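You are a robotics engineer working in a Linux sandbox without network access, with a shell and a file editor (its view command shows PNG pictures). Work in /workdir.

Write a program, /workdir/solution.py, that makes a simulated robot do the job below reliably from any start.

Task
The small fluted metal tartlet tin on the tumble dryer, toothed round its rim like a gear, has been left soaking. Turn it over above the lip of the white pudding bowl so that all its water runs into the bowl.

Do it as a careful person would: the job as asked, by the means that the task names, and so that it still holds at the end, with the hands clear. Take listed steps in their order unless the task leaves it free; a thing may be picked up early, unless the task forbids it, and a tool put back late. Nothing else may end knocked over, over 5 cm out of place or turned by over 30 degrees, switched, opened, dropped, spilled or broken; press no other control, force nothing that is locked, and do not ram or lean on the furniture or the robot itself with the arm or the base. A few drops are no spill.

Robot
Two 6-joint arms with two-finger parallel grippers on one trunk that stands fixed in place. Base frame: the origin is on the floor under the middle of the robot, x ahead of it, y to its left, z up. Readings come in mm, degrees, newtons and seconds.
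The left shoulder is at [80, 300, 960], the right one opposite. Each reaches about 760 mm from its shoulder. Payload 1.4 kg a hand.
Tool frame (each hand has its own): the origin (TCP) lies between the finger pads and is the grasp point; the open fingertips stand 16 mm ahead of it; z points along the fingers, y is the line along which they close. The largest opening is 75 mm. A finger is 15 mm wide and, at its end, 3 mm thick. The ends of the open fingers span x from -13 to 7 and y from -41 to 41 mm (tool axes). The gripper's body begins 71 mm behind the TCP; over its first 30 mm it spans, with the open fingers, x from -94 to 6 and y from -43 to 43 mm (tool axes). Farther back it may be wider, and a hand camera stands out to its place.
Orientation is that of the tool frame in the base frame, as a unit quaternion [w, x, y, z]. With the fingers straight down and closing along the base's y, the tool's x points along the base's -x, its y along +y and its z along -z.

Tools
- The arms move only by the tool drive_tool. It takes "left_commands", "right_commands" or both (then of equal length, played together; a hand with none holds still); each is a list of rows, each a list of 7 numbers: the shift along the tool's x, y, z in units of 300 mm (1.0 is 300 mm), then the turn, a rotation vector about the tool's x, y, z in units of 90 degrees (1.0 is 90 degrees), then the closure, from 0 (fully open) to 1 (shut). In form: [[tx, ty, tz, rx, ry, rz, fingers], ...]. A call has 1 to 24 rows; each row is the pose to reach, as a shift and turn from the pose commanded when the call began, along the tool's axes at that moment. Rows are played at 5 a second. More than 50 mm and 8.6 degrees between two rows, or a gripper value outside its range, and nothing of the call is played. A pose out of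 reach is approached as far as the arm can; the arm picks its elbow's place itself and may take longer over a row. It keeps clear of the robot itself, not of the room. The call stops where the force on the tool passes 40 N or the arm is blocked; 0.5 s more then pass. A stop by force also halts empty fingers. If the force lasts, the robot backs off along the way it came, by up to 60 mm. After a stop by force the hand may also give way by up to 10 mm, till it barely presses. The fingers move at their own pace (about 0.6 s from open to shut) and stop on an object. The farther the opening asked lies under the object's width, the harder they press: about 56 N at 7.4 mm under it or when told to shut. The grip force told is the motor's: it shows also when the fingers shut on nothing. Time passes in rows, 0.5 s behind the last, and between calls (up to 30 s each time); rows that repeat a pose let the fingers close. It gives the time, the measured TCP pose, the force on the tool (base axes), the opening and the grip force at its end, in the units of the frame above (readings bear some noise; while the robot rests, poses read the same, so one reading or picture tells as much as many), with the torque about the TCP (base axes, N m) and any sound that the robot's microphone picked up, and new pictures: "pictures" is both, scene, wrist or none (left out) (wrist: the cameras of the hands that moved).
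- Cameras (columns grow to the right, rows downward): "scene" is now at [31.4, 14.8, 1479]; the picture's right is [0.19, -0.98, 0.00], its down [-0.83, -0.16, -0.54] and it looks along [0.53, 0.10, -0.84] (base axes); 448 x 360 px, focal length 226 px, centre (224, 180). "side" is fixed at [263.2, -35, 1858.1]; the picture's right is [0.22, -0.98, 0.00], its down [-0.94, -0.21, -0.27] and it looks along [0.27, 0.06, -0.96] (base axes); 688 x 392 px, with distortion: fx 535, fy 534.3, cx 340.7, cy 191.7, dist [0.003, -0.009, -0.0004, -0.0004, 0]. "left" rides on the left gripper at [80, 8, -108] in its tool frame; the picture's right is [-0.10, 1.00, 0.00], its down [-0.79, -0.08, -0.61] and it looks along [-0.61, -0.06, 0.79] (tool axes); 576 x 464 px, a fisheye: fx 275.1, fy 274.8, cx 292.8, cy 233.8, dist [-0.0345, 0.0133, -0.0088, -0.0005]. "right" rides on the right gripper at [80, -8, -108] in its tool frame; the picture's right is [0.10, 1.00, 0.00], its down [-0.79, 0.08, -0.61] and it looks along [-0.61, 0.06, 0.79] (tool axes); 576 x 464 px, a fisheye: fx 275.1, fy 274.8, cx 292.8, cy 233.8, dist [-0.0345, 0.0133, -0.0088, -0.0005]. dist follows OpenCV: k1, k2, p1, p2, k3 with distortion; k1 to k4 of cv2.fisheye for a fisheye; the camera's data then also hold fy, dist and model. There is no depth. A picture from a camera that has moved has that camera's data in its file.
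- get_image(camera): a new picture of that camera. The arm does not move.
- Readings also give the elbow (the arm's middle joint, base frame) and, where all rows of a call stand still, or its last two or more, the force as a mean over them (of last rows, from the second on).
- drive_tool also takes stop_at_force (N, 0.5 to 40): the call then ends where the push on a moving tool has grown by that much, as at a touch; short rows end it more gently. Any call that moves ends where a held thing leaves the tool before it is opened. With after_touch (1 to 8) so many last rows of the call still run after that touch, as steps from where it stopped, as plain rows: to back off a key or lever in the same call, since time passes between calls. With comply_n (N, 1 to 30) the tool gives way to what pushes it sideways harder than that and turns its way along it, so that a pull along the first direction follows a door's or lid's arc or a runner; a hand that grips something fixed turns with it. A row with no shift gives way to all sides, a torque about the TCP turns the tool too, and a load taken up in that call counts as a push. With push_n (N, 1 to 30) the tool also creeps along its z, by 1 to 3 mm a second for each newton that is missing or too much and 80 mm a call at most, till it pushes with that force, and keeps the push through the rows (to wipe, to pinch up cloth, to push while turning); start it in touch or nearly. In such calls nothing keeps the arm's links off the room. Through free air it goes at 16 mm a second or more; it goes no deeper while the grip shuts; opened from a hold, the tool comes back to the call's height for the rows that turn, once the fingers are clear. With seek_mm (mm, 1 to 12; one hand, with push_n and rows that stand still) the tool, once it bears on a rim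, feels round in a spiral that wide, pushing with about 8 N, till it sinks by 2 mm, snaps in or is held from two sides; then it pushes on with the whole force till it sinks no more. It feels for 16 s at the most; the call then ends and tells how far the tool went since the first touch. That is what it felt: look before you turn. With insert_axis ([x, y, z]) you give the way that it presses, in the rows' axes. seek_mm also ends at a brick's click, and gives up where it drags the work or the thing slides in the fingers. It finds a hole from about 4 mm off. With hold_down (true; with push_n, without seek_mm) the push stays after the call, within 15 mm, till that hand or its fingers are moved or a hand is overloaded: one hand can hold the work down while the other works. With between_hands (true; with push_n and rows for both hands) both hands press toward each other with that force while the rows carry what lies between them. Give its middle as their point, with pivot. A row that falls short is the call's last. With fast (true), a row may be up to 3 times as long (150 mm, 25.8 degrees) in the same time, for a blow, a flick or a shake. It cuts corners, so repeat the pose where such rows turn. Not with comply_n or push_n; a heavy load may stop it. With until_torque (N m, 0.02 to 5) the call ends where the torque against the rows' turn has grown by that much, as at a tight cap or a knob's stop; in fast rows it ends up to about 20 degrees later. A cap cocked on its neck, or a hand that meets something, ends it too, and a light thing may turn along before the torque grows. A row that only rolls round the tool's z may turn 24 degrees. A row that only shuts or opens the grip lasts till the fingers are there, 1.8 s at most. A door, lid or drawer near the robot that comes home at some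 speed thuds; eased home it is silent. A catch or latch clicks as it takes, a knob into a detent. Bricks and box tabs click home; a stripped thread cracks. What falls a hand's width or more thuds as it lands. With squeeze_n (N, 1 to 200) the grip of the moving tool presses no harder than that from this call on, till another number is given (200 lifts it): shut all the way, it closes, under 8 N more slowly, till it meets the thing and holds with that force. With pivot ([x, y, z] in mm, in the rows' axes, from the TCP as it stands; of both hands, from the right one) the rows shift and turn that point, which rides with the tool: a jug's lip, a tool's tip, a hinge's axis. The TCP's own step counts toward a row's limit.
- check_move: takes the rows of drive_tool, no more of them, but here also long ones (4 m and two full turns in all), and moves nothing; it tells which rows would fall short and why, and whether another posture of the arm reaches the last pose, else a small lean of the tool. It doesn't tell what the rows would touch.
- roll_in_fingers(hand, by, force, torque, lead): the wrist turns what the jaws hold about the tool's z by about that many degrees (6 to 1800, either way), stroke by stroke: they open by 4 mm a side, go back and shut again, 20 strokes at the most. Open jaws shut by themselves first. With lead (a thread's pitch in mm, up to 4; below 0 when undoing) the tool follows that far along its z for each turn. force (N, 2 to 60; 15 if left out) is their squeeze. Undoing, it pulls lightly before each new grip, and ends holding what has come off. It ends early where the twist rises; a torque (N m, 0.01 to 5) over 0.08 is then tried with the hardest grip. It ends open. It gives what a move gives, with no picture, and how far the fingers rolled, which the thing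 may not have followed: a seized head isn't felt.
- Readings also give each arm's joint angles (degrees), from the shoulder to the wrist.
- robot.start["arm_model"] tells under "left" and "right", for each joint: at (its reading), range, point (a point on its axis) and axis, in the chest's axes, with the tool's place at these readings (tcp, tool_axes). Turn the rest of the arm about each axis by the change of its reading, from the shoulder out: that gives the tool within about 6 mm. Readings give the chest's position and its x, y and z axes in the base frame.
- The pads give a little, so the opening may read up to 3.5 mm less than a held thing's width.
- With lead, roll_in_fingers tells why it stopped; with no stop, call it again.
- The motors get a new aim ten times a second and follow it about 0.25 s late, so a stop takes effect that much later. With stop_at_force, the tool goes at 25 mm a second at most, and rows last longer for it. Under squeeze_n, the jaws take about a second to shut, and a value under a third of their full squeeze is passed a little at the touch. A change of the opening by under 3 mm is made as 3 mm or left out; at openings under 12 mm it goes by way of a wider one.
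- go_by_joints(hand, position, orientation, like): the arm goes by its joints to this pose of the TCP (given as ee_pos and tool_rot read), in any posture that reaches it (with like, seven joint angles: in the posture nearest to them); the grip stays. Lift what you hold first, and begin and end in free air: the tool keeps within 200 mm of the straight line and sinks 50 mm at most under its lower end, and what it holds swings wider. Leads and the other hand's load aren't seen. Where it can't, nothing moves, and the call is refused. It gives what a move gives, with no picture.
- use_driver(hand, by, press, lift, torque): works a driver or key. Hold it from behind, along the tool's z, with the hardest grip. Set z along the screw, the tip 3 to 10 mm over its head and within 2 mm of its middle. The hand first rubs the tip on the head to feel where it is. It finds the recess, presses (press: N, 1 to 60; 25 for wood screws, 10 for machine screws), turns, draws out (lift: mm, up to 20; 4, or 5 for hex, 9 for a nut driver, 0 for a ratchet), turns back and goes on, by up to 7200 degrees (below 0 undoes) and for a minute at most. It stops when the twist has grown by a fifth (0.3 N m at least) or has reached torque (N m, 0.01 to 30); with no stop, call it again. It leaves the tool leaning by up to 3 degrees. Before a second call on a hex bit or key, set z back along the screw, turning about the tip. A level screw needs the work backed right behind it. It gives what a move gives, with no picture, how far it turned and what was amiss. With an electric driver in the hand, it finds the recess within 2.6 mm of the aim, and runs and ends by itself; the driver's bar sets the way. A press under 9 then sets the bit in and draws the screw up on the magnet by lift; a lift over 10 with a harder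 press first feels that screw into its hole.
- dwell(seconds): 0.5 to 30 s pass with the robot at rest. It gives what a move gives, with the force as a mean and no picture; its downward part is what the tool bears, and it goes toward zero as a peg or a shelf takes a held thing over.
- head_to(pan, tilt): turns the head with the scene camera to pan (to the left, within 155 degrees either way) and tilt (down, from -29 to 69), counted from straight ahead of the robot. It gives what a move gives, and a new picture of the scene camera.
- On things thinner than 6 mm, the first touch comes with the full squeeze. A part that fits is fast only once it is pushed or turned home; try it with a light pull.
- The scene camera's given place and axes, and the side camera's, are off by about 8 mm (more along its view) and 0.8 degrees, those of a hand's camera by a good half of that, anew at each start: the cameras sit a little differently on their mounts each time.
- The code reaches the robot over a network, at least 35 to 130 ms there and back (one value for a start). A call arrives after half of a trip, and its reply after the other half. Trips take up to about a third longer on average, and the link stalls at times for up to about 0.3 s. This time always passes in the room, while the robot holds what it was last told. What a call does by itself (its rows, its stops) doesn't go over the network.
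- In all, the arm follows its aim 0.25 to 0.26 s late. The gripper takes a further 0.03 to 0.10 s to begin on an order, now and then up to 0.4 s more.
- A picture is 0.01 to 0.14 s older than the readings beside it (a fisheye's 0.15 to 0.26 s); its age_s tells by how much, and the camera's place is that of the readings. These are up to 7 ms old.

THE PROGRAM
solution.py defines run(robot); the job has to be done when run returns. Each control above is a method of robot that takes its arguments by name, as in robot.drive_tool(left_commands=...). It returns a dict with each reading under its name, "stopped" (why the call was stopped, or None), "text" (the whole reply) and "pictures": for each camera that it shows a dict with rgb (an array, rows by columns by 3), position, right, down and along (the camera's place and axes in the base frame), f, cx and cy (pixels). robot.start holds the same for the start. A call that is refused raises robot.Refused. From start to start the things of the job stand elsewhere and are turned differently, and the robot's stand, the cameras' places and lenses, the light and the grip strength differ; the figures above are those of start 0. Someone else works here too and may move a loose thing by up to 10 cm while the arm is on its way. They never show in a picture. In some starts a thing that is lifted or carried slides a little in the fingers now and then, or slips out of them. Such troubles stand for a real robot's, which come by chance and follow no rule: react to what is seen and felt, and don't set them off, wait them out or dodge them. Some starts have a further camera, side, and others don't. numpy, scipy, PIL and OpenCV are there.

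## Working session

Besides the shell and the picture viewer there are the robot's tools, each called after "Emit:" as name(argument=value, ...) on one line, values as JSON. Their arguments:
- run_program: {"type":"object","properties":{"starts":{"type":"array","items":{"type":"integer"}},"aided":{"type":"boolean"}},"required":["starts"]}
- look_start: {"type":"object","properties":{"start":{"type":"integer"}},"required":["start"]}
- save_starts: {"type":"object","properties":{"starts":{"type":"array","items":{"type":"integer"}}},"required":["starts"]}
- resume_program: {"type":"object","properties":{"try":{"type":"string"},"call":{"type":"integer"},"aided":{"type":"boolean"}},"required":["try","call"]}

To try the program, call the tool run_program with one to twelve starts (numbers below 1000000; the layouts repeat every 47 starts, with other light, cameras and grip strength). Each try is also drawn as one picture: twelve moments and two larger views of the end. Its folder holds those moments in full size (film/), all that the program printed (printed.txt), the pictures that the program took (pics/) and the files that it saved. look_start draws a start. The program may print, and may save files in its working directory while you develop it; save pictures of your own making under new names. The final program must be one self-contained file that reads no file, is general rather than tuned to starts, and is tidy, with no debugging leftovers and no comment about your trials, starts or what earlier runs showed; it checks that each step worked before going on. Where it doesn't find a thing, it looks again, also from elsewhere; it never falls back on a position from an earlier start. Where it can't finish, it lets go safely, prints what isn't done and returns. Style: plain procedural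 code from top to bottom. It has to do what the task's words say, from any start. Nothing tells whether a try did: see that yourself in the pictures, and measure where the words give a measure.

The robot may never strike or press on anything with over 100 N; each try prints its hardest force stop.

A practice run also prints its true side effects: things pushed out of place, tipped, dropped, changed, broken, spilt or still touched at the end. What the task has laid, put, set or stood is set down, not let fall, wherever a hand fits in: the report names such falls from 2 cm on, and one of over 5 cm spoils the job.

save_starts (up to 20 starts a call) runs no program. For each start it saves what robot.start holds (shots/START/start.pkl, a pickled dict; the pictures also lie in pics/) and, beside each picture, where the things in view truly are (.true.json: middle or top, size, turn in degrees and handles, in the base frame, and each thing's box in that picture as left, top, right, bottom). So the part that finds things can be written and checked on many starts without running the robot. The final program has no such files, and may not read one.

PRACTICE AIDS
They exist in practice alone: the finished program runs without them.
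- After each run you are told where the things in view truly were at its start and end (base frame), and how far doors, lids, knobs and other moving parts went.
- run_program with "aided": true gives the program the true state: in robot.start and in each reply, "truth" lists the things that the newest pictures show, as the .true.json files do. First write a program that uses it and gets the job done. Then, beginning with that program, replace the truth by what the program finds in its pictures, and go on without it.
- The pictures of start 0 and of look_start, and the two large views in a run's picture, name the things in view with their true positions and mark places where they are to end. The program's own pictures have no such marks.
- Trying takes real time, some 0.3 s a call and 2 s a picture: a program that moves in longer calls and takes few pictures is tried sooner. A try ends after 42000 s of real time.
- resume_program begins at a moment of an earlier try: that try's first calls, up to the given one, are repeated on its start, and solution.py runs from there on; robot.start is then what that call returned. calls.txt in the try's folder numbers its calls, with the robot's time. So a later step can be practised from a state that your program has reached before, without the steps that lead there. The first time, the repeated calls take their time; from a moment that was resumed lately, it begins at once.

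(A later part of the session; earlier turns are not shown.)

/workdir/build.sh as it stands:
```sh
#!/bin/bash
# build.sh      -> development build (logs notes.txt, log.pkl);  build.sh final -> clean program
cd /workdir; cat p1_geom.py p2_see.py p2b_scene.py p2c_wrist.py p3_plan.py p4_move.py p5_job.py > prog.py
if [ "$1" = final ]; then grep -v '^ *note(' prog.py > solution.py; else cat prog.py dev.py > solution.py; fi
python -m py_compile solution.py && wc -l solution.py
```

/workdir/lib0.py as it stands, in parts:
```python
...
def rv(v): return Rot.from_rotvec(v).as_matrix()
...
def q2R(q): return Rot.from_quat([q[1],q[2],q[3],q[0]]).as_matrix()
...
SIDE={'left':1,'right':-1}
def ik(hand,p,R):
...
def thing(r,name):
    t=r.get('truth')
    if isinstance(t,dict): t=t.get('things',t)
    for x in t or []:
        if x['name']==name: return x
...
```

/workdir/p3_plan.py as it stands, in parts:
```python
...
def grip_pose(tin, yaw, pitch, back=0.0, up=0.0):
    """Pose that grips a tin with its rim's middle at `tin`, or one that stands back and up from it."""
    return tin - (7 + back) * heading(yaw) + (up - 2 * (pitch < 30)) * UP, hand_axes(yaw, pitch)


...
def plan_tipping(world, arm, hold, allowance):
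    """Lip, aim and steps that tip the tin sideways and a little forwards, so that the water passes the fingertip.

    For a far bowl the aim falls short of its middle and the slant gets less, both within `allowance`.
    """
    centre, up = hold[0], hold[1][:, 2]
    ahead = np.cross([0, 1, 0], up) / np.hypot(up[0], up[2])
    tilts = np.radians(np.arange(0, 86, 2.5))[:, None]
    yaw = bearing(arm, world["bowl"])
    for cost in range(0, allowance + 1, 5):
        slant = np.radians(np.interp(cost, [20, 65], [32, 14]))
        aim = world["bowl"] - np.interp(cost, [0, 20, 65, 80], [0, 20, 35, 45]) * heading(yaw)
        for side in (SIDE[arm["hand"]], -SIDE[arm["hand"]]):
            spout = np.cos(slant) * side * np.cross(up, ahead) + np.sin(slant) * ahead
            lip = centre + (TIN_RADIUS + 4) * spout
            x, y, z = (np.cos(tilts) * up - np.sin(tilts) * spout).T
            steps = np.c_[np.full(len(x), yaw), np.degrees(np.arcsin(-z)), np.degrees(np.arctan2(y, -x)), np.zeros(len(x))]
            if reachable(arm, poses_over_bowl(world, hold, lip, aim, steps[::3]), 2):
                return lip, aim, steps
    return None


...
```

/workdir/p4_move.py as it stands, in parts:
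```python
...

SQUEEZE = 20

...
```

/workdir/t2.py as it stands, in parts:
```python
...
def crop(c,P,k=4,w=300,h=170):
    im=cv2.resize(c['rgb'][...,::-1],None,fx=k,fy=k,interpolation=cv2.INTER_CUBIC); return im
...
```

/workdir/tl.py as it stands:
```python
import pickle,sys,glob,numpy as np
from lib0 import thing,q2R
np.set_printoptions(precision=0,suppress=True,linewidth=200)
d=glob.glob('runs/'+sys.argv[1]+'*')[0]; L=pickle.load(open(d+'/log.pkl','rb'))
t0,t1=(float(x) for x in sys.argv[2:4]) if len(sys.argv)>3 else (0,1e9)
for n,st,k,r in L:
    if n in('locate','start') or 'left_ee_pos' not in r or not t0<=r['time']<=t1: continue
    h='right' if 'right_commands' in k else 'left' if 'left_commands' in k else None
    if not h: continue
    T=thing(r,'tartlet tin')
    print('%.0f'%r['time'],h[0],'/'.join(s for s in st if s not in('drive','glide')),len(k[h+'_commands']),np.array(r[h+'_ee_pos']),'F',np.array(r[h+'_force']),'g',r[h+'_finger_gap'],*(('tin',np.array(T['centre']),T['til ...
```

```bash
cd /workdir; cat > t9.py <<'EOF'
import pickle,sys,glob,numpy as np
from lib0 import *
np.set_printoptions(precision=0,suppress=True,linewidth=200)
d=glob.glob('runs/'+sys.argv[1]+'*')[0]; L=pickle.load(open(d+'/log.pkl','rb'))
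t0,t1=(float(x) for x in sys.argv[2:4])
cmd={h:(np.array(L[0][3][h+'_ee_pos']),q2R(L[0][3][h+'_tool_rot'])) for h in SIDE}
for n,st,k,r in L:
    if n!='drive_tool': continue
    h='right' if 'right_commands' in k else 'left'
    row=np.array(k[h+'_commands'][-1]); p,R=cmd[h]; cmd[h]=(p+R@row[:3]*300,R@rv(row[3:6]*np.pi/2))
    m,M=np.array(r[h+'_ee_pos']),q2R(r[h+'_tool_rot'])
    if t0<=r['time']<=t1:
        pit=lambda R:np.degrees(np.arcsin(-R[2,2]))
        print('%.0f'%r['time'],st[-2] if len(st)>1 else st,'cmd',cmd[h][0],'p%.0f'%pit(cmd[h][1]),'err',m-cmd[h][0],'p%.0f'%pit(M),'qcmd',ik(h,*cmd[h])[[0,1,3,4,5,6]] if ik(h,*cmd[h]) is not None else None,'q',np.array(r[h+'_joint angles'])[[0,1,3,4,5,6]],[l[:90] for l in r['text'].split('\n') if 'short' in l or 'reach' in l])
    if r['stopped']: cmd[h]=(m,M)
EOF
python t9.py 009_start9 15 40; python t9.py 009_start42 29 58
```

```text
16 glide cmd [649. 115. 974.] p40 err [0. 2. 1.] p39 qcmd [17. 46. 53. 31. 90. -0.] q [17. 45. 55. 29. 90.  0.] []
17 glide cmd [671.  99. 960.] p43 err [-1.  2. -4.] p43 qcmd [19. 65. 19. 49. 92. -1.] q [19. 63. 23. 46. 92. -0.] []
20 glide cmd [675.  96. 911.] p43 err [1. 2. 7.] p42 qcmd [19. 60. 40. 32. 92. -1.] q [19. 59. 41. 31. 92. -0.] []
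20 glide cmd [674.  96. 900.] p44 err [2. 2. 6.] p43 qcmd [19. 61. 39. 33. 92. -1.] q [19. 60. 41. 31. 92. -1.] []
22 glide cmd [672.  96. 864.] p46 err [1. 1. 6.] p45 qcmd [19. 64. 42. 30. 92. -1.] q [19. 63. 43. 29. 92. -1.] []
24 glide cmd [689.  93. 863.] p45 err [ -6.   3. -22.] p48 qcmd [19. 76. 19. 41. 92. -1.] q [19. 76. 22. 40. 92. -1.] []
26 glide cmd [695.  91. 890.] p42 err [ -1.   1. -10.] p43 qcmd [19. 73. 19. 40. 92. -1.] q [19. 74. 20. 39. 92. -1.] []
27 glide cmd [692.  93. 879.] p44 err [ 2. -1.  2.] p42 qcmd [19. 74. 19. 40. 92. -1.] q [19. 71. 26. 36. 92. -1.] []
29 glide cmd [686.  95. 866.] p46 err [ 2. -1.  1.] p45 qcmd [19. 75. 19. 42. 92. -1.] q [19. 73. 24. 38. 92. -1.] []
30 glide cmd [688.  95. 867.] p46 err [ 1. -0.  0.] p45 qcmd [19. 75. 19. 41. 92. -1.] q [19. 76. 18. 42. 92. -1.] []
32 glide cmd [691.  96. 870.] p45 err [ 0. -1. -0.] p45 qcmd [19. 75. 19. 41. 92. -1.] q [19. 76. 18. 41. 92. -1.] []
33 glide cmd [692.  97. 870.] p45 err [ 4. -3.  4.] p43 qcmd [18. 75. 19. 41. 92. -1.] q [18. 72. 26. 35. 92. -1.] []
35 glide cmd [686. 100. 867.] p47 err [-1. -2. -5.] p46 qcmd [18. 75. 19. 43. 92. -1.] q [18. 73. 24. 39. 92. -1.] []
36 glide cmd [691.  99. 875.] p45 err [-1. -1. -8.] p45 qcmd [18. 74. 19. 41. 92. -1.] q [18. 75. 19. 41. 92. -1.] []
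38 glide cmd [693.  97. 878.] p44 err [-1. -1. -8.] p44 qcmd [18. 74. 19. 41. 92. -1.] q [18. 73. 24. 38. 92. -1.] []
39 work_fingers cmd [693.  97. 878.] p44 err [-1. -1. -8.] p44 qcmd [18. 74. 19. 41. 92. -1.] q [18. 73. 24. 38. 92. -1.] []
29 glide cmd [682. 181. 977.] p40 err [-1.  3.  3.] p40 qcmd [12. 53. 40. 37. 95. -3.] q [12. 52. 42. 36. 95. -3.] []
31 glide cmd [694. 178. 971.] p35 err [ -2.   2. -13.] p37 qcmd [12. 50. 49. 25. 95. -4.] q [12. 51. 50. 26. 95. -3.] []
32 glide cmd [696. 177. 985.] p34 err [ -1.   3. -12.] p35 qcmd [13. 50. 49. 25. 95. -4.] q [12. 50. 50. 25. 95. -4.] []
34 glide cmd [695. 176. 930.] p34 err [-1.  1.  1.] p34 qcmd [13. 50. 60. 14. 95. -4.] q [13. 50. 60. 14. 96. -4.] []
35 glide cmd [695. 178. 917.] p35 err [-0. -1. 11.] p34 qcmd [12. 51. 60. 14. 95. -4.] q [12. 50. 61. 14. 95. -4.] []
36 glide cmd [694. 180. 908.] p36 err [-2. -1.  6.] p36 qcmd [12. 52. 60. 14. 95. -4.] q [12. 51. 61. 14. 95. -4.] []
36 glide cmd [695. 180. 912.] p36 err [-2. -1.  3.] p36 qcmd [12. 52. 59. 14. 95. -4.] q [12. 51. 60. 14. 95. -4.] []
37 glide cmd [695. 180. 916.] p35 err [-1. -2.  2.] p35 qcmd [12. 52. 60. 14. 95. -4.] q [12. 51. 60. 14. 95. -4.] []
39 glide cmd [692. 187. 879.] p36 err [ 2. -3. 11.] p35 qcmd [11. 53. 66.  8. 93. -3.] q [12. 52. 65.  8. 94. -3.] []
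40 glide cmd [689. 188. 870.] p37 err [ 2. -4. 10.] p36 qcmd [11. 53. 67.  7. 93. -3.] q [11. 52. 66.  7. 93. -3.] []
42 glide cmd [729. 182. 868.] p37 err [ 0. -2.  7.] p36 qcmd [11. 67. 41. 19. 93. -3.] q [11. 66. 42. 18. 93. -3.] []
43 glide cmd [730. 180. 871.] p37 err [ 0. -1.  7.] p36 qcmd [11. 67. 39. 20. 93. -3.] q [11. 66. 40. 20. 93. -3.] []
47 work_fingers cmd [730. 180. 871.] p37 err [-0. -0.  6.] p37 qcmd [11. 67. 39. 20. 93. -3.] q [11. 67. 39. 21. 93. -3.] []
49 glide cmd [730. 180. 911.] p37 err [-1. -0.  2.] p37 qcmd [11. 68. 28. 30. 93. -3.] q [11. 68. 28. 31. 93. -3.] []
50 glide cmd [731. 179. 915.] p36 err [-3.  0. -5.] p37 qcmd [11. 69. 26. 31. 93. -3.] q [11. 68. 29. 31. 93. -3.] []
51 glide cmd [733. 179. 922.] p36 err [-2. -1.  1.] p36 qcmd [11. 69. 24. 33. 93. -3.] q [11. 69. 25. 33. 93. -3.] []
52 glide cmd [732. 180. 916.] p36 err [-1. -0. -4.] p37 qcmd [11. 69. 26. 32. 93. -3.] q [11. 69. 27. 31. 93. -3.] []
53 glide cmd [732. 180. 921.] p36 err [-3. -1. -9.] p37 qcmd [11. 69. 26. 32. 93. -3.] q [11. 68. 27. 32. 93. -3.] []
57 glide cmd [504. 123. 917.] p38 err [91. 22. -5.] p38 qcmd [ 23.  16. 115.  -2.  94.  -2.] q [17. 32. 92.  4. 93. -3.] []
```

```bash
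cd /workdir; sed -i 's/^SQUEEZE = 20/SQUEEZE = 56/' p4_move.py; ./build.sh
```

```text
795 solution.py
```

Emit:
run_program(starts=[38,42], aided=true)

```text
start 38: the program ran to its end; ended at 99 s after 62 calls; force stops 0; side effects: none; picture: runs/013_start38/film.png
truly, at the start (base frame, mm): tartlet tin middle [441.0, 21.0, 863.0], turned -52.0 degrees; pudding bowl middle [739.0, -128.0, 880.0], turned -52.0 degrees; tumble dryer start button middle [394.0, -285.0, 760.0], slid to -0.0 (shut 0.0, open 2.0); washing machine start button middle [414.0, 345.0, 760.0], slid to -0.0 (shut 0.0, open 2.0); tumble dryer power button middle [394.0, -180.0, 760.0], slid to -0.0 (shut 0.0, open 2.0); tumble dryer water tank middle [468.0, 158.0, 768.0], slid to 0.0 (shut 0.0, open 200.0); washing machine power button middle [414.0, 450.0, 760.0], slid to -0.0 (shut 0.0, open 2.0); tumble dryer program dial middle [386.0, -25.0, 776.0], turned to -0.0 degrees (shut 0.0, open 315.0); sock middle [669.0, 448.0, 855.0], its own corners (two of the hem, then the upper outer ends) [[526.0, 577.0, 859.0], [603.0, 386.0, 852.0], [850.0, 363.0, 853.0], [849.0, 443.0, 855.0]], the middle of its top edge [621.0, 468.0, 852.0], 100% lying open; washing machine program dial middle [406.0, 605.0, 776.0], turned to -0.0 degrees (shut 0.0, open 315.0); egg cup middle [762.0, 150.0, 877.0], turned -180.0 degrees
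truly, at the end (base frame, mm): tartlet tin middle [446.0, 22.0, 863.0], turned -52.0 degrees; pudding bowl middle [739.0, -128.0, 880.0], turned -52.0 degrees; washing machine power button middle [414.0, 450.0, 760.0], slid to -0.0 (shut 0.0, open 2.0); washing machine start button middle [414.0, 345.0, 760.0], slid to -0.0 (shut 0.0, open 2.0); tumble dryer start button middle [394.0, -285.0, 760.0], slid to -0.0 (shut 0.0, open 2.0); washing machine program dial middle [406.0, 605.0, 776.0], turned to -0.0 degrees (shut 0.0, open 315.0); sock middle [669.0, 448.0, 855.0], its own corners (two of the hem, then the upper outer ends) [[526.0, 577.0, 859.0], [603.0, 386.0, 852.0], [850.0, 363.0, 853.0], [849.0, 443.0, 855.0]], the middle of its top edge [621.0, 468.0, 852.0], 100% lying open; tumble dryer power button middle [394.0, -180.0, 760.0], slid to -0.0 (shut 0.0, open 2.0); tumble dryer water tank middle [468.0, 158.0, 768.0], slid to 0.0 (shut 0.0, open 200.0)
truly, parts that move: tumble dryer start button slides from 0 (shut) to 2 (open) mm: -0 at the start, -0 to -0 on the way, -0 at the end; washing machine start button slides from 0 (shut) to 2 (open) mm: -0 at the start, -0 to -0 on the way, -0 at the end; tumble dryer power button slides from 0 (shut) to 2 (open) mm: -0 at the start, -0 to -0 on the way, -0 at the end; tumble dryer water tank slides from 0 (shut) to 200 (open) mm: 0 at the start, 0 to 0 on the way, 0 at the end; washing machine power button slides from 0 (shut) to 2 (open) mm: -0 at the start, -0 to -0 on the way, -0 at the end; tumble dryer program dial turns from 0 (shut) to 315 (open) degrees: -0 at the start, -0 to -0 on the way, -0 at the end; washing machine program dial turns from 0 (shut) to 315 (open) degrees: -0 at the start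, -0 to -0 on the way, -0 at the end; tumble dryer door turns from 0 (shut) to 130 (open) degrees: 0 at the start, 0 to 0 on the way, 0 at the end

start 42: the program ran to its end; ended at 185 s after 117 calls; force stops 0; side effects: none; picture: runs/013_start42/film.png
truly, at the start (base frame, mm): tartlet tin middle [739.0, 178.0, 863.0], turned 97.0 degrees; pudding bowl middle [745.0, -288.0, 880.0], turned -17.0 degrees; washing machine start button middle [414.0, 295.0, 760.0], slid to -0.0 (shut 0.0, open 2.0); tumble dryer start button middle [394.0, -335.0, 760.0], slid to -0.0 (shut 0.0, open 2.0); tumble dryer power button middle [394.0, -230.0, 760.0], slid to -0.0 (shut 0.0, open 2.0); washing machine power button middle [414.0, 400.0, 760.0], slid to -0.0 (shut 0.0, open 2.0); tumble dryer water tank middle [468.0, 108.0, 768.0], slid to 0.0 (shut 0.0, open 200.0); tumble dryer program dial middle [386.0, -75.0, 776.0], turned to -0.0 degrees (shut 0.0, open 315.0); washing machine program dial middle [406.0, 555.0, 776.0], turned to -0.0 degrees (shut 0.0, open 315.0); sock middle [669.0, 398.0, 855.0], its own corners (two of the hem, then the upper outer ends) [[526.0, 527.0, 859.0], [603.0, 336.0, 852.0], [850.0, 313.0, 853.0], [849.0, 393.0, 855.0]], the middle of its top edge [621.0, 418.0, 852.0], 100% lying open
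truly, at the end (base frame, mm): tartlet tin middle [518.0, 121.0, 863.0], turned 101.0 degrees; pudding bowl middle [745.0, -288.0, 880.0], turned -17.0 degrees; tumble dryer start button middle [394.0, -335.0, 760.0], slid to -0.0 (shut 0.0, open 2.0); washing machine program dial middle [406.0, 555.0, 776.0], turned to -0.0 degrees (shut 0.0, open 315.0); tumble dryer power button middle [394.0, -230.0, 760.0], slid to -0.0 (shut 0.0, open 2.0); sock middle [669.0, 398.0, 855.0], its own corners (two of the hem, then the upper outer ends) [[526.0, 527.0, 859.0], [603.0, 336.0, 852.0], [850.0, 313.0, 853.0], [849.0, 393.0, 855.0]], the middle of its top edge [621.0, 418.0, 852.0], 100% lying open; tumble dryer program dial middle [386.0, -75.0, 776.0], turned to -0.0 degrees (shut 0.0, open 315.0); sock middle [669.0, 668.0, 855.0], its own corners (two of the hem, then the upper outer ends) [[526.0, 797.0, 859.0], [603.0, 606.0, 852.0], [850.0, 583.0, 853.0], [849.0, 663.0, 855.0]], the middle of its top edge [621.0, 688.0, 852.0], 100% lying open; tumble dryer water tank middle [468.0, 108.0, 768.0], slid to 0.0 (shut 0.0, open 200.0); washing machine soap drawer middle [497.0, 736.0, 770.0], slid to 0.0 (shut 0.0, open 200.0)
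truly, parts that move: washing machine start button slides from 0 (shut) to 2 (open) mm: -0 at the start, -0 to -0 on the way, -0 at the end; tumble dryer start button slides from 0 (shut) to 2 (open) mm: -0 at the start, -0 to -0 on the way, -0 at the end; tumble dryer power button slides from 0 (shut) to 2 (open) mm: -0 at the start, -0 to -0 on the way, -0 at the end; washing machine power button slides from 0 (shut) to 2 (open) mm: -0 at the start, -0 to -0 on the way, -0 at the end; tumble dryer water tank slides from 0 (shut) to 200 (open) mm: 0 at the start, 0 to 0 on the way, 0 at the end; tumble dryer program dial turns from 0 (shut) to 315 (open) degrees: -0 at the start, -0 to -0 on the way, -0 at the end; washing machine program dial turns from 0 (shut) to 315 (open) degrees: -0 at the start, -0 to -0 on the way, -0 at the end; washing machine soap drawer slides from 0 (shut) to 200 (open) mm: 0 at the start, 0 to 0 on the way, 0 at the end
```

```bash
cd /workdir; cat > t10.py <<'EOF'
# in-hand pose of the tin (truth, in reading tool frame) while gripping
import pickle,sys,glob,numpy as np
from lib0 import *
np.set_printoptions(precision=0,suppress=True,linewidth=200)
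for d in sorted(glob.glob('runs/'+sys.argv[1]+'*')):
    L=pickle.load(open(d+'/log.pkl','rb')); print(d); last=None; out=[]
    for n,st,k,r in L:
        if n!='drive_tool': continue
        h='right' if 'right_commands' in k else 'left'
        T=thing(r,'tartlet tin')
        if k[h+'_commands'][-1][6]<1 or not T: last=None; continue
        m,M=np.array(r[h+'_ee_pos']),q2R(r[h+'_tool_rot']); v=M.T@(np.array(T['centre'])-m); g=r[h+'_finger_gap']
        if last is None or np.linalg.norm(v-last[0])>3 or abs(g-last[1])>0.5:
            out.append('%.0f%s %s %s g%.1f t%d'%(r['time'],h[0],st[0][:5],v,g,T['tilt'])); last=(v,g)
    print(' | '.join(out))
EOF
python t10.py 013; cut -c1-150 runs/013_start42/notes.txt
```

```text
runs/013_start38
26r pick_ [ 4.  1. 11.] g64.7 t0 | 38r find_ [4. 3. 8.] g64.7 t2 | 43r pour [ 4. -1.  9.] g64.7 t2 | 45r pour [6. 3. 8.] g64.7 t15 | 49r pour [10.  1. 10.] g64.7 t46 | 52r pour [11. -2. 11.] g64.7 t73 | 54r pour [ 7. -3. 11.] g64.7 t88 | 56r pour [ 7. -1.  8.] g64.7 t104 | 60r pour [5. 1. 7.] g64.7 t132 | 68r pour [11. -1. 10.] g64.7 t87 | 71r pour [ 7. -1. 12.] g64.7 t37 | 83r set_d [ 4. -1. 11.] g64.7 t5
runs/013_start42
43l pick_ [ 4.  0. 22.] g56.0 t0 | 103r pick_ [ 17. -12.  18.] g56.2 t0 | 110r find_ [ 47. -10.  28.] g56.2 t1 | 112r find_ [19. -9. 16.] g56.2 t2 | 117r find_ [16. -4. 20.] g56.2 t1 | 121r find_ [15.  0. 20.] g56.2 t1 | 131r pour [21. -4. 18.] g56.2 t15 | 133r pour [19. -9. 19.] g56.2 t28 | 135r pour [13. -6. 20.] g56.2 t44 | 137r pour [ 12. -13.  24.] g56.2 t58 | 138r pour [  8. -16.  25.] g56.2 t73 | 140r pour [  1. -18.  25.] g56.2 t87 | 144r pour [  2. -21.  20.] g56.2 t113 | 146r pour [  3. -24.  17.] g56.2 t126 | 151r pour [  5. -18.  25.] g56.2 t84 | 154r pour [ 12. -10.  21.] g56.2 t37 | 156r pour [ 0. -1.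 14.] g56.0 t2 | 157r set_d [16. -2. 19.] g56.0 t1 | 161r set_d [16. -6. 19.] g56.0 t2 | 166r set_d [ 17. -11.  18.] g56.0 t2
11 survey (array([724., 168.]), array([ 716., -276.]), array([392., 208.]), 181)
11 plan left -11.24 40 [502.  108.  874.3]
17 see find_tin tin d [20.2 12.9  3.2] turn [ 4.8 -0.9  0. ] 0.94
22 survey (array([724., 168.]), array([ 716., -276.]), array([392., 208.]), 185)
24 survey (array([724., 168.]), array([ 716., -276.]), array([392., 208.]), 185)
24 plan left -10.58 35 [502.  108.  874.3]
29 see find_tin tin d [-1.9 -0.8  0.6] turn [1.1 0.5 0. ] 0.92
33 see pick_up tin d [-4.7  3.4  1.2] turn [-1.6  0.7 -0. ] 0.92
35 see pick_up tin d [-0.8  2.7 -1. ] turn [ 0.8  0.2 -0. ] 0.9
40 see pick_up tin d [1.7 0.5 0.2] turn [-0.3 -1.8  0. ] 0.97
45 see pick_up/update_hold tin d [ 7.4 -2.1  2.7] turn [-0.  -1.8 -0. ] 0.99
69 survey (array([512., 112.]), array([ 716., -276.]), array([392., 204.]), 182)
69 plan right 42.35 35 None
75 see find_tin tin d [-0.3 21.3 19.1] turn [ 4.1 -0.4  0. ] 0.8
81 survey (array([512., 112.]), array([ 716., -276.]), array([392., 204.]), 181)
83 survey (array([512., 112.]), array([ 716., -276.]), array([392., 204.]), 180)
83 plan right 43.45 40 None
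88 see find_tin tin d [ 0.2 -0.5  1. ] turn [ 0.3 -0.5  0. ] 0.79
94 see pick_up tin d [-2.4 -2.5  3. ] turn [-0.5 -0.1  0. ] 0.87
97 see pick_up tin d [ 2.7  4.7 -3.6] turn [ 0.8  1.2 -0. ] 0.85
99 see pick_up tin d [-1.1 -2.7  1.2] turn [ 0.2  1.  -0. ] 0.94
106 see pick_up/update_hold tin d [1.6 1.4 0.1] turn [0.6 0.5 0. ] 0.91
122 see find_bowl/update_hold tin d [-0.9  0.1  0.3] turn [-1.3 -0.4  0. ] 1.0
122 see find_bowl lip d [ 37.1 -28.1  -2.6] turn [-1.  -0.5  0. ] 0.93
185 end
```

View /workdir/runs/013_start42/film.png

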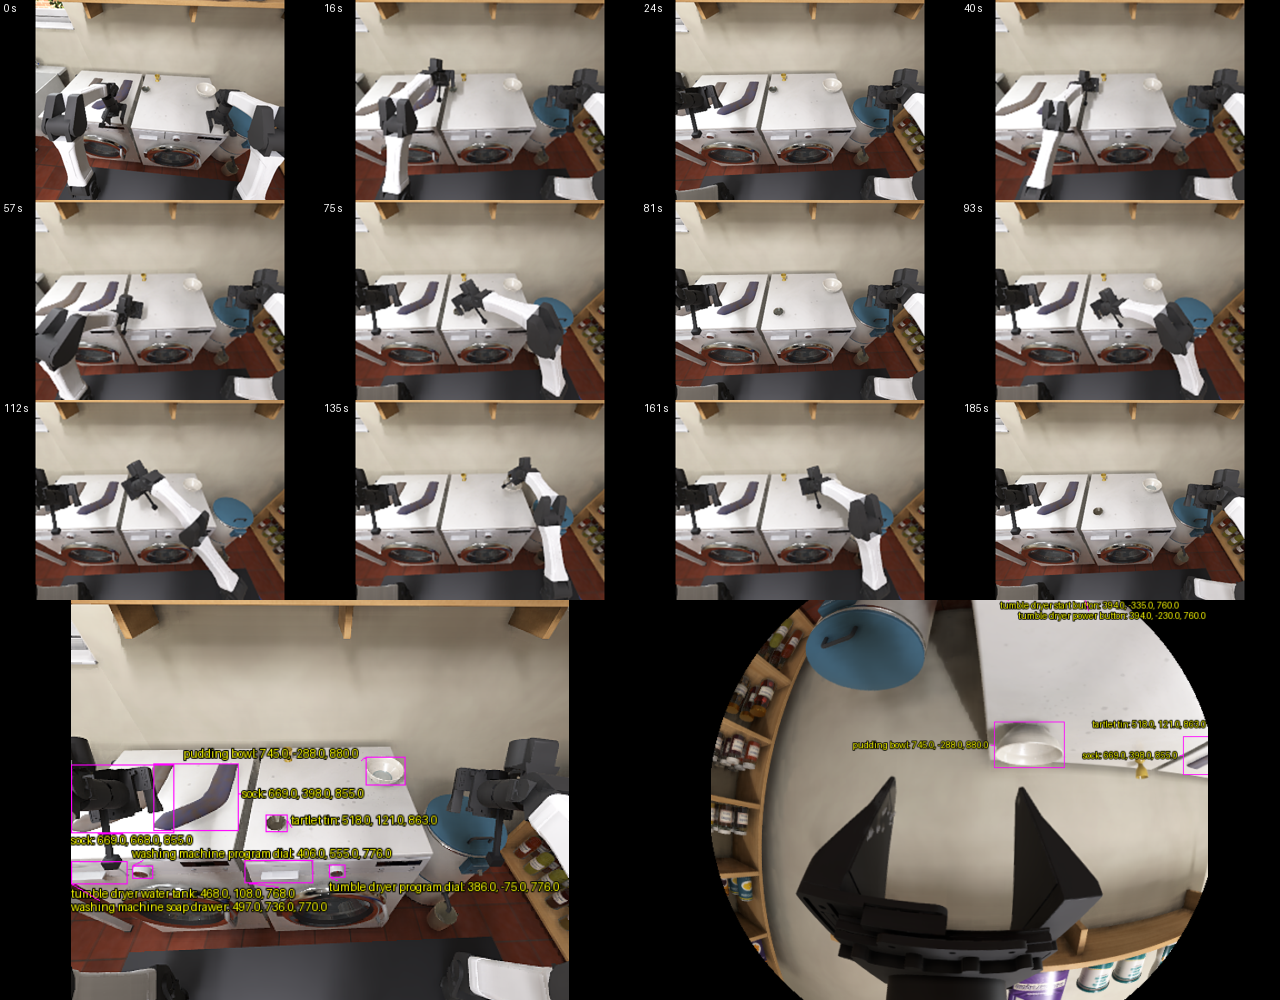

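```bash
cd /workdir; ls runs/013_start42/film runs/013_start42/pics | head -50; python - <<'EOF'
from PIL import Image
im=Image.open('runs/013_start42/film.png'); print(im.size)
a=im.crop((820,690,1100,900)).resize((840,630),Image.LANCZOS)
b=im.crop((330,740,430,815)).resize((840,630),Image.LANCZOS)
o=Image.new('RGB',(1680,630)); o.paste(a,(0,0)); o.paste(b,(840,0)); o.resize((1260,472)).save('v/z1.png')
EOF
```

```text
runs/013_start42/film:
00_0s.png
01_16s.png
02_24s.png
03_40s.png
04_57s.png
05_75s.png
06_81s.png
07_93s.png
08_112s.png
09_135s.png
10_161s.png
11_185s.png

runs/013_start42/pics:
000_left.json
000_left.png
000_right.json
000_right.png
000_scene.json
000_scene.png
000_side.json
000_side.png
003_left.json
003_left.png
007_right.json
007_right.png
008_scene.json
008_scene.png
012_left.json
012_left.png
016_scene.json
016_scene.png
017_scene.json
017_scene.png
020_left.json
020_left.png
024_left.json
024_left.png
027_left.json
027_left.png
034_left.json
034_left.png
037_left.json
037_left.png
058_scene.json
058_scene.png
062_right.json
062_right.png
066_scene.json
(1280, 1000)
```

View /workdir/v/z1.png

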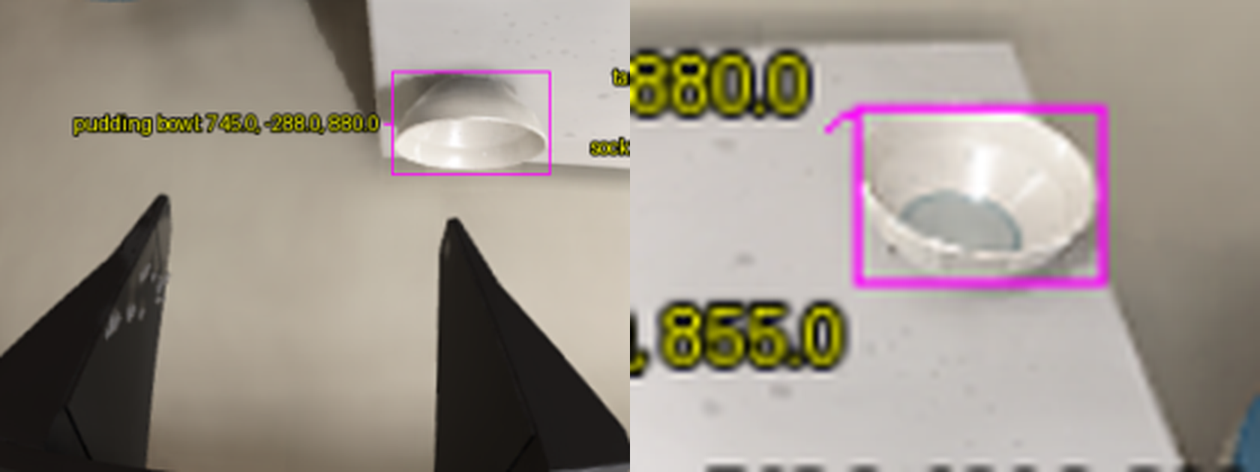

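```bash
cd /workdir; python - <<'EOF'
from PIL import Image
o=Image.new('RGB',(1200,680))
for i,r in enumerate(['008_start0','009_start40','009_start2','013_start38']):
    im=Image.open(f'runs/{r}/film.png'); o.paste(im.crop((800,750,1110,920)).resize((600,340),Image.LANCZOS).point(lambda v:int(255*(v/255)**0.6)),(600*(i%2),340*(i//2)))
o.save('v/z1.png')
EOF
for r in 008_start0 009_start40 009_start2 013_start38; do grep plan runs/$r/notes.txt; done; python t10.py 009_start40; python t10.py 009_start2;  python t10.py 008
```

```text
11 plan left -16.31 45 None
11 plan left -19.62 45 [447.  -84.  874.3]
57 plan right 24.55 16 None
11 plan left -16.96 40 [522.  104.  874.3]
25 plan left -16.65 40 [522.  104.  874.3]
89 plan right 39.52 45 None
101 plan right 41.58 45 None
10 plan right 35.55 16 None
runs/009_start40
32l pick_ [-1.  0. 13.] g57.2 t1 | 40l set_d [ 2.  1. 16.] g56.4 t1 | 74r pick_ [ 5. -0. 13.] g56.2 t0 | 85r find_ [ 6.  2. 14.] g56.2 t2 | 90r pour [ 7. -1. 15.] g56.2 t2 | 93r pour [ 7.  2. 15.] g56.2 t16 | 96r pour [10.  0. 17.] g56.2 t46 | 100r pour [10. -3. 16.] g56.0 t72 | 103r pour [ 6. -1. 14.] g56.0 t101 | 108r pour [ 6.  0. 14.] g55.2 t119 | 118r pour [ 9. -4. 14.] g55.2 t78 | 120r pour [ 6. -3. 16.] g55.2 t29 | 130r set_d [ 6. -3. 13.] g55.2 t11
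runs/009_start2
54l pick_ [-3.  1.  5.] g58.1 t0 | 58l pick_ [36.  2. 31.] g58.1 t4 | 59l pick_ [-4.  1.  7.] g58.1 t5 | 61l pick_ [24.  2. 23.] g58.1 t1 | 64l pick_ [-17.  -0.  -1.] g58.1 t0 | 65l set_d [46.  2. 10.] g58.1 t1 | 66l set_d [34.  2. 15.] g57.6 t1 | 70l set_d [-8. -2.  6.] g57.6 t4 | 127r pick_ [ 8. -6. 22.] g59.0 t0 | 138r find_ [ 2. -2. 21.] g59.0 t2 | 143r pour [ 3. -7. 22.] g59.0 t2 | 148r pour [-4. -9. 22.] g59.0 t30 | 154r pour [-8. -9. 21.] g59.0 t74 | 159r pour [-10.  -8.  20.] g59.0 t105 | 170r pour [-6. -9. 22.] g59.0 t38 | 172r pour [ 4. -7. 22.] g59.0 t2 | 178r set_d [ 6. -9. 22.] g59.0 t2
runs/008_start0
26l pick_ [-1. -4. 11.] g64.7 t0 | 42l pour [ 1. -3. 14.] g64.7 t1 | 47l pour [ 4. -4. 16.] g64.7 t30 | 52l pour [ 6. -1. 13.] g64.7 t76 | 58l pour [ 8. -3. 11.] g64.7 t105 | 64l pour [ 3. -3. 11.] g64.7 t87 | 67l pour [ 2. -3. 14.] g64.7 t38 | 73l set_d [ 1. -4. 12.] g64.7 t1
```

View /workdir/v/z1.png

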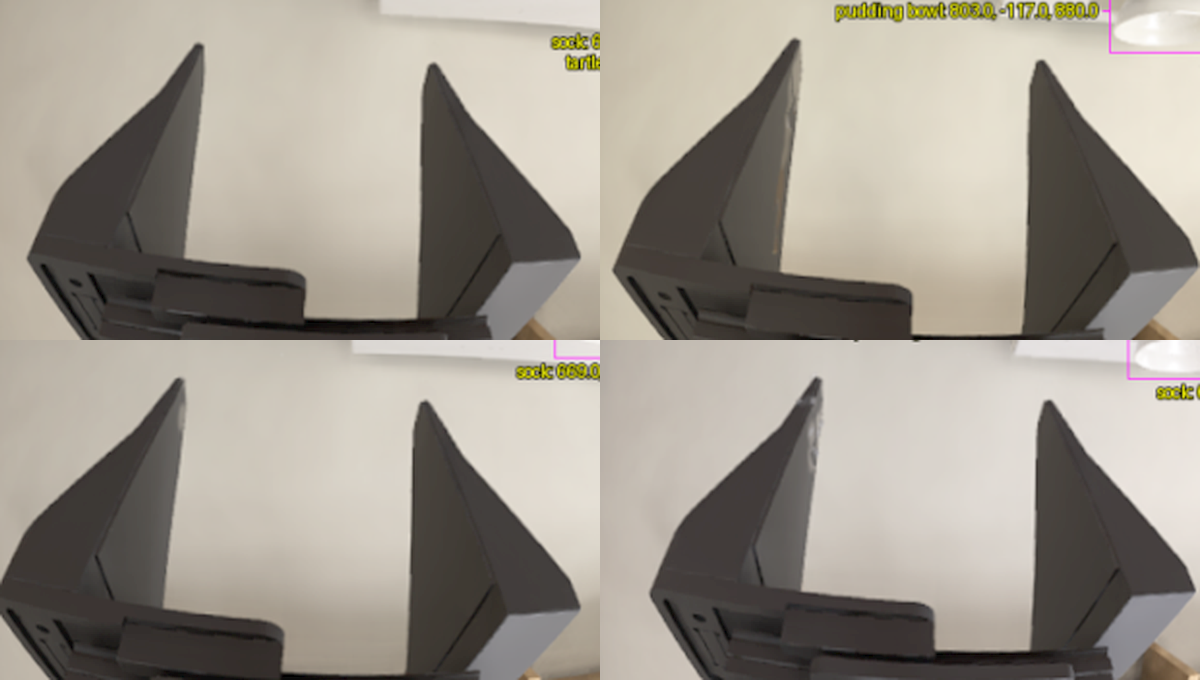

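```bash
cd /workdir; python tl.py 009_start2 36 72 | cut -c1-140; python t9.py 009_start2 36 72 | cut -c1-150; python tl.py 013_start42 103 113 | cut -c1-140
```

```text
37 l pick_up/trim 7 [658. 122. 912.] F [-1.  0.  2.] g 75.0 tin [699. 111. 863.] 0 -90.0
38 l pick_up/trim 1 [658. 122. 904.] F [-3.  0. -0.] g 75.0 tin [699. 111. 863.] 0 -90.0
39 l pick_up/trim 1 [658. 121. 905.] F [-14.   4.  -1.] g 75.0 tin [699. 111. 863.] 0 -90.0
40 l pick_up/trim 1 [659. 121. 906.] F [-3.  1. -0.] g 75.0 tin [699. 111. 863.] 0 -90.0
42 l pick_up/trim 5 [657. 123. 875.] F [-0. -1.  3.] g 75.0 tin [699. 111. 863.] 0 -90.0
42 l pick_up/trim 1 [656. 126. 866.] F [-3. -0.  1.] g 75.0 tin [699. 111. 863.] 0 -90.0
44 l pick_up/trim 5 [694. 115. 870.] F [-9.  2.  0.] g 75.0 tin [699. 111. 863.] 0 -90.0
45 l pick_up/trim 1 [693. 117. 864.] F [-4.  1.  1.] g 75.0 tin [699. 111. 863.] 0 -90.0
46 l pick_up/trim 1 [694. 116. 865.] F [-4.  1.  0.] g 75.0 tin [699. 111. 863.] 0 -90.0
47 l pick_up/trim 1 [692. 117. 858.] F [-0. -1.  0.] g 75.0 tin [699. 111. 863.] 0 -90.0
48 l pick_up/trim 2 [694. 117. 865.] F [-4.  1. -1.] g 75.0 tin [699. 111. 863.] 0 -90.0
49 l pick_up/trim 1 [697. 114. 872.] F [-2.  1.  1.] g 75.0 tin [699. 111. 863.] 0 -90.0
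50 l pick_up/trim 1 [697. 114. 871.] F [ 0. -0.  0.] g 75.0 tin [699. 111. 863.] 0 -90.0
51 l pick_up/trim 1 [699. 114. 870.] F [11. -3.  0.] g 75.0 tin [699. 111. 863.] 0 -90.0
54 l pick_up/work_fingers 8 [698. 114. 869.] F [ 4. -2.  2.] g 58.1 tin [704. 113. 868.] 0 -87.0
56 l pick_up/trim 8 [688. 117. 890.] F [ 4. -2. -2.] g 58.1 tin [692. 116. 886.] 2 -87.0
58 l pick_up/trim 5 [695. 115. 932.] F [-3.  2.  0.] g 58.1 tin [694. 116. 885.] 4 -87.0
59 l pick_up/trim 5 [681. 119. 871.] F [ 7. -2. -4.] g 58.1 tin [689. 117. 868.] 5 -87.0
61 l pick_up/trim 7 [703. 112. 946.] F [-5.  2.  2.] g 58.1 tin [707. 112. 913.] 1 -87.0
64 l pick_up/trim 8 [686. 117. 888.] F [ 4. -1. -1.] g 58.1 tin [698. 114. 901.] 0 -87.0
65 l set_down/carry/trim 3 [688. 116. 911.] F [-1.  1. -1.] g 58.1 tin [667. 123. 869.] 1 -87.0
66 l set_down/carry/trim 1 [682. 117. 899.] F [-4.  1. -2.] g 57.6 tin [671. 121. 864.] 1 -86.0
70 l set_down/carry/travel 15 [511. 116. 895.] F [ 4. -1. -1.] g 57.6 tin [520. 111. 897.] 4 -92.0
71 l set_down/carry/travel/trim 2 [512. 113. 903.] F [ 0.  2. -2.] g 57.6 tin [520. 107. 905.] 6 -92.0
37 glide cmd [657. 120. 901.] p44 err [ 1.  2. 11.] p43 qcmd [17. 53. 55. 26. 90.  0.] q [16. 52. 55. 26. 89.  0.] []
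38 glide cmd [657. 120. 897.] p44 err [1. 1. 8.] p44 qcmd [17. 53. 56. 26. 90.  0.] q [16. 52. 56. 25. 89.  0.] []
39 glide cmd [658. 120. 900.] p44 err [1. 1. 5.] p44 qcmd [17. 53. 55. 26. 90.  0.] q [16. 52. 55. 26. 90.  0.] []
40 glide cmd [658. 121. 903.] p44 err [2. 0. 3.] p43 qcmd [17. 52. 56. 25. 89.  0.] q [16. 52. 56. 25. 89.  0.] []
42 glide cmd [655. 125. 864.] p44 err [ 2. -1. 10.] p43 qcmd [16. 54. 62. 19. 88.  1.] q [16. 53. 62. 19. 88.  1.] []
42 glide cmd [654. 127. 857.] p45 err [ 2. -1.  9.] p44 qcmd [15. 54. 63. 18. 87.  1.] q [16. 54. 62. 19. 87.  1.] []
44 glide cmd [692. 117. 859.] p45 err [ 2. -2. 11.] p43 qcmd [15. 68. 35. 31. 87.  1.] q [16. 68. 34. 31. 87.  1.] []
45 glide cmd [691. 118. 856.] p45 err [ 2. -2.  8.] p44 qcmd [15. 69. 34. 32. 87.  1.] q [15. 68. 34. 32. 87.  1.] []
46 glide cmd [692. 118. 859.] p45 err [ 1. -2.  6.] p44 qcmd [15. 69. 33. 33. 88.  1.] q [15. 69. 32. 33. 87.  1.] []
47 glide cmd [692. 118. 862.] p45 err [-0. -1. -3.] p45 qcmd [15. 68. 34. 32. 88.  1.] q [16. 69. 34. 32. 88.  1.] []
48 glide cmd [694. 118. 871.] p44 err [ 0. -1. -6.] p44 qcmd [15. 68. 34. 32. 88.  1.] q [15. 70. 32. 33. 88.  1.] []
49 glide cmd [697. 114. 874.] p43 err [ 0. -0. -1.] p44 qcmd [16. 69. 30. 34. 88.  1.] q [16. 70. 28. 35. 88.  1.] []
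50 glide cmd [697. 113. 869.] p44 err [1. 1. 2.] p43 qcmd [16. 70. 30. 33. 88.  1.] q [16. 70. 29. 34. 88.  1.] []
51 glide cmd [696. 113. 866.] p44 err [2. 1. 4.] p44 qcmd [16. 71. 28. 35. 88.  1.] q [16. 72. 26. 36. 88.  1.] []
54 work_fingers cmd [696. 113. 866.] p44 err [2. 1. 3.] p44 qcmd [16. 71. 28. 35. 88.  1.] q [16. 72. 25. 36. 88.  1.] []
56 glide cmd [690. 114. 906.] p44 err [ -2.   2. -17.] p46 qcmd [16. 71. 19. 44. 88.  1.] q [16. 73. 19. 44. 88.  1.] []
58 glide cmd [692. 114. 926.] p42 err [2. 1. 7.] p41 qcmd [16. 69. 19. 44. 88.  1.] q [16. 70. 16. 45. 88.  1.] []
59 glide cmd [689. 114. 902.] p45 err [ -8.   4. -32.] p49 qcmd [16. 71. 19. 44. 88.  1.] q [16. 74. 19. 46. 88.  1.] []
61 glide cmd [700. 111. 931.] p40 err [ 3.  1. 14.] p38 qcmd [16. 69. 19. 41. 88.  1.] q [16. 70. 16. 42. 88.  1.] []
64 glide cmd [687. 115. 895.] p46 err [-0.  2. -6.] p46 qcmd [16. 72. 19. 45. 88.  1.] q [16. 73. 18. 45. 88.  1.] []
65 glide cmd [687. 115. 910.] p40 err [1. 1. 1.] p40 qcmd [16. 59. 44. 27. 88.  1.] q [16. 59. 45. 26. 88.  1.] []
66 glide cmd [685. 116. 902.] p42 err [-3.  1. -3.] p42 qcmd [16. 60. 43. 29. 88.  2.] q [16. 60. 44. 28. 88.  1.] []
70 glide cmd [512. 114. 903.] p41 err [-1.  3. -8.] p42 qcmd [ 22.  20. 110.   1.  88.   1.] q [ 21.  21. 110.   1.  87.   1.] []
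71 glide cmd [513. 111. 912.] p40 err [-1.  2. -9.] p41 qcmd [ 22.  19. 110.  -0.  88.   1.] q [ 22.  20. 110.   0.  88.   1.] []
105 r pick_up/trim 8 [503. 119. 906.] F [ 0. -0. -3.] g 56.2 tin [513. 114. 880.] 3 101.0
106 r pick_up/trim 5 [506. 123. 929.] F [ 2.  2. -2.] g 56.2 tin [516. 118. 903.] 1 101.0
110 r find_bowl/carry/trim 14 [ 507.  125. 1086.] F [-7. -6. -4.] g 56.2 tin [ 511.  117. 1032.] 1 102.0
112 r find_bowl/carry/trim 3 [ 505.  122. 1047.] F [8. 8. 4.] g 56.2 tin [ 512.  117. 1022.] 2 102.0
113 r find_bowl/carry/trim 2 [ 506.  124. 1066.] F [-5. -5. -4.] g 56.2 tin [ 514.  119. 1038.] 1 102.0
```

```bash
cd /workdir
./build.sh; sed -i 's/slant = np.radians(np.interp(cost, \[20, 65\], \[32, 14\]))/slant = 0.0/; s/(7 + back) \* heading/(1 + back) * heading/' solution.py; grep -n "slant = \|+ back) " solution.py
```

```text
795 solution.py
340:    return tin - (1 + back) * heading(yaw) + (up - 2 * (pitch < 30)) * UP, hand_axes(yaw, pitch)
392:        slant = 0.0
```

Emit:
run_program(starts=[0,7], aided=true)

```text
start 0: the program ran to its end; ended at 91 s after 60 calls; force stops 0; side effects: none; picture: runs/014_start0/film.png
truly, at the start (base frame, mm): tartlet tin middle [557.0, 162.0, 863.0], turned 11.0 degrees; pudding bowl middle [554.0, 2.0, 880.0], turned 164.0 degrees; washing machine start button middle [414.0, 295.0, 760.0], slid to -0.0 (shut 0.0, open 2.0); tumble dryer start button middle [394.0, -335.0, 760.0], slid to -0.0 (shut 0.0, open 2.0); tumble dryer power button middle [394.0, -230.0, 760.0], slid to -0.0 (shut 0.0, open 2.0); washing machine power button middle [414.0, 400.0, 760.0], slid to -0.0 (shut 0.0, open 2.0); tumble dryer water tank middle [468.0, 108.0, 768.0], slid to 0.0 (shut 0.0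, open 200.0); tumble dryer program dial middle [386.0, -75.0, 776.0], turned to -0.0 degrees (shut 0.0, open 315.0); washing machine program dial middle [406.0, 555.0, 776.0], turned to -0.0 degrees (shut 0.0, open 315.0); sock middle [669.0, 398.0, 855.0], its own corners (two of the hem, then the upper outer ends) [[526.0, 527.0, 859.0], [603.0, 336.0, 852.0], [850.0, 313.0, 853.0], [849.0, 393.0, 855.0]], the middle of its top edge [621.0, 418.0, 852.0], 100% lying open; egg cup middle [720.0, 150.0, 877.0], turned -180.0 degrees
truly, at the end (base frame, mm): tartlet tin middle [561.0, 161.0, 863.0], turned 10.0 degrees; pudding bowl middle [554.0, 2.0, 880.0], turned 164.0 degrees; tumble dryer start button middle [394.0, -335.0, 760.0], slid to -0.0 (shut 0.0, open 2.0); washing machine program dial middle [406.0, 555.0, 776.0], turned to -0.0 degrees (shut 0.0, open 315.0); sock middle [669.0, 398.0, 855.0], its own corners (two of the hem, then the upper outer ends) [[526.0, 527.0, 859.0], [603.0, 336.0, 852.0], [850.0, 313.0, 853.0], [849.0, 393.0, 855.0]], the middle of its top edge [621.0, 418.0, 852.0], 100% lying open; tumble dryer power button middle [394.0, -230.0, 760.0], slid to -0.0 (shut 0.0, open 2.0); sock middle [669.0, 668.0, 855.0], its own corners (two of the hem, then the upper outer ends) [[526.0, 797.0, 859.0], [603.0, 606.0, 852.0], [850.0, 583.0, 853.0], [849.0, 663.0, 855.0]], the middle of its top edge [621.0, 688.0, 852.0], 100% lying open; tumble dryer water tank middle [468.0, 108.0, 768.0], slid to 0.0 (shut 0.0, open 200.0); tumble dryer program dial middle [386.0, -75.0, 776.0], turned to -0.0 degrees (shut 0.0, open 315.0); washing machine soap drawer middle [497.0, 736.0, 770.0], slid to 0.0 (shut 0.0, open 200.0); egg cup middle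 [720.0, 150.0, 877.0], turned -180.0 degrees
truly, parts that move: washing machine start button slides from 0 (shut) to 2 (open) mm: -0 at the start, -0 to -0 on the way, -0 at the end; tumble dryer start button slides from 0 (shut) to 2 (open) mm: -0 at the start, -0 to -0 on the way, -0 at the end; tumble dryer power button slides from 0 (shut) to 2 (open) mm: -0 at the start, -0 to -0 on the way, -0 at the end; washing machine power button slides from 0 (shut) to 2 (open) mm: -0 at the start, -0 to -0 on the way, -0 at the end; tumble dryer water tank slides from 0 (shut) to 200 (open) mm: 0 at the start, 0 to 0 on the way, 0 at the end; tumble dryer program dial turns from 0 (shut) to 315 (open) degrees: -0 at the start, -0 to -0 on the way, -0 at the end; washing machine program dial turns from 0 (shut) to 315 (open) degrees: -0 at the start, -0 to -0 on the way, -0 at the end; washing machine soap drawer slides from 0 (shut) to 200 (open) mm: 0 at the start, 0 to 0 on the way, 0 at the end

start 7: the program ran to its end; ended at 107 s after 71 calls; force stops 0; side effects: none; picture: runs/014_start7/film.png
truly, at the start (base frame, mm): tartlet tin middle [504.0, 84.0, 863.0], turned 178.0 degrees; pudding bowl middle [506.0, -116.0, 880.0], turned 31.0 degrees; tumble dryer start button middle [394.0, -285.0, 760.0], slid to -0.0 (shut 0.0, open 2.0); washing machine start button middle [414.0, 345.0, 760.0], slid to -0.0 (shut 0.0, open 2.0); tumble dryer power button middle [394.0, -180.0, 760.0], slid to -0.0 (shut 0.0, open 2.0); washing machine power button middle [414.0, 450.0, 760.0], slid to -0.0 (shut 0.0, open 2.0); tumble dryer water tank middle [468.0, 158.0, 768.0], slid to 0.0 (shut 0.0, open 200.0); tumble dryer program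 dial middle [386.0, -25.0, 776.0], turned to -0.0 degrees (shut 0.0, open 315.0); sock middle [669.0, 448.0, 855.0], its own corners (two of the hem, then the upper outer ends) [[526.0, 577.0, 859.0], [603.0, 386.0, 852.0], [850.0, 363.0, 853.0], [849.0, 443.0, 855.0]], the middle of its top edge [621.0, 468.0, 852.0], 100% lying open; washing machine program dial middle [406.0, 605.0, 776.0], turned to -0.0 degrees (shut 0.0, open 315.0); egg cup middle [815.0, 150.0, 877.0], turned -180.0 degrees
truly, at the end (base frame, mm): tartlet tin middle [511.0, 81.0, 863.0], turned 179.0 degrees; pudding bowl middle [506.0, -116.0, 880.0], turned 31.0 degrees; tumble dryer start button middle [394.0, -285.0, 760.0], slid to -0.0 (shut 0.0, open 2.0); washing machine program dial middle [406.0, 605.0, 776.0], turned to -0.0 degrees (shut 0.0, open 315.0); sock middle [669.0, 448.0, 855.0], its own corners (two of the hem, then the upper outer ends) [[526.0, 577.0, 859.0], [603.0, 386.0, 852.0], [850.0, 363.0, 853.0], [849.0, 443.0, 855.0]], the middle of its top edge [621.0, 468.0, 852.0], 100% lying open; tumble dryer power button middle [394.0, -180.0, 760.0], slid to -0.0 (shut 0.0, open 2.0); tumble dryer water tank middle [468.0, 158.0, 768.0], slid to 0.0 (shut 0.0, open 200.0)
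truly, parts that move: tumble dryer start button slides from 0 (shut) to 2 (open) mm: -0 at the start, -0 to -0 on the way, -0 at the end; washing machine start button slides from 0 (shut) to 2 (open) mm: -0 at the start, -0 to -0 on the way, -0 at the end; tumble dryer power button slides from 0 (shut) to 2 (open) mm: -0 at the start, -0 to -0 on the way, -0 at the end; washing machine power button slides from 0 (shut) to 2 (open) mm: -0 at the start, -0 to -0 on the way, -0 at the end; tumble dryer water tank slides from 0 (shut) to 200 (open) mm: 0 at the start, 0 to 0 on the way, 0 at the end; tumble dryer program dial turns from 0 (shut) to 315 (open) degrees: -0 at the start, -0 to -0 on the way, -0 at the end; washing machine program dial turns from 0 (shut) to 315 (open) degrees: -0 at the start, -0 to -0 on the way, -0 at the end
```

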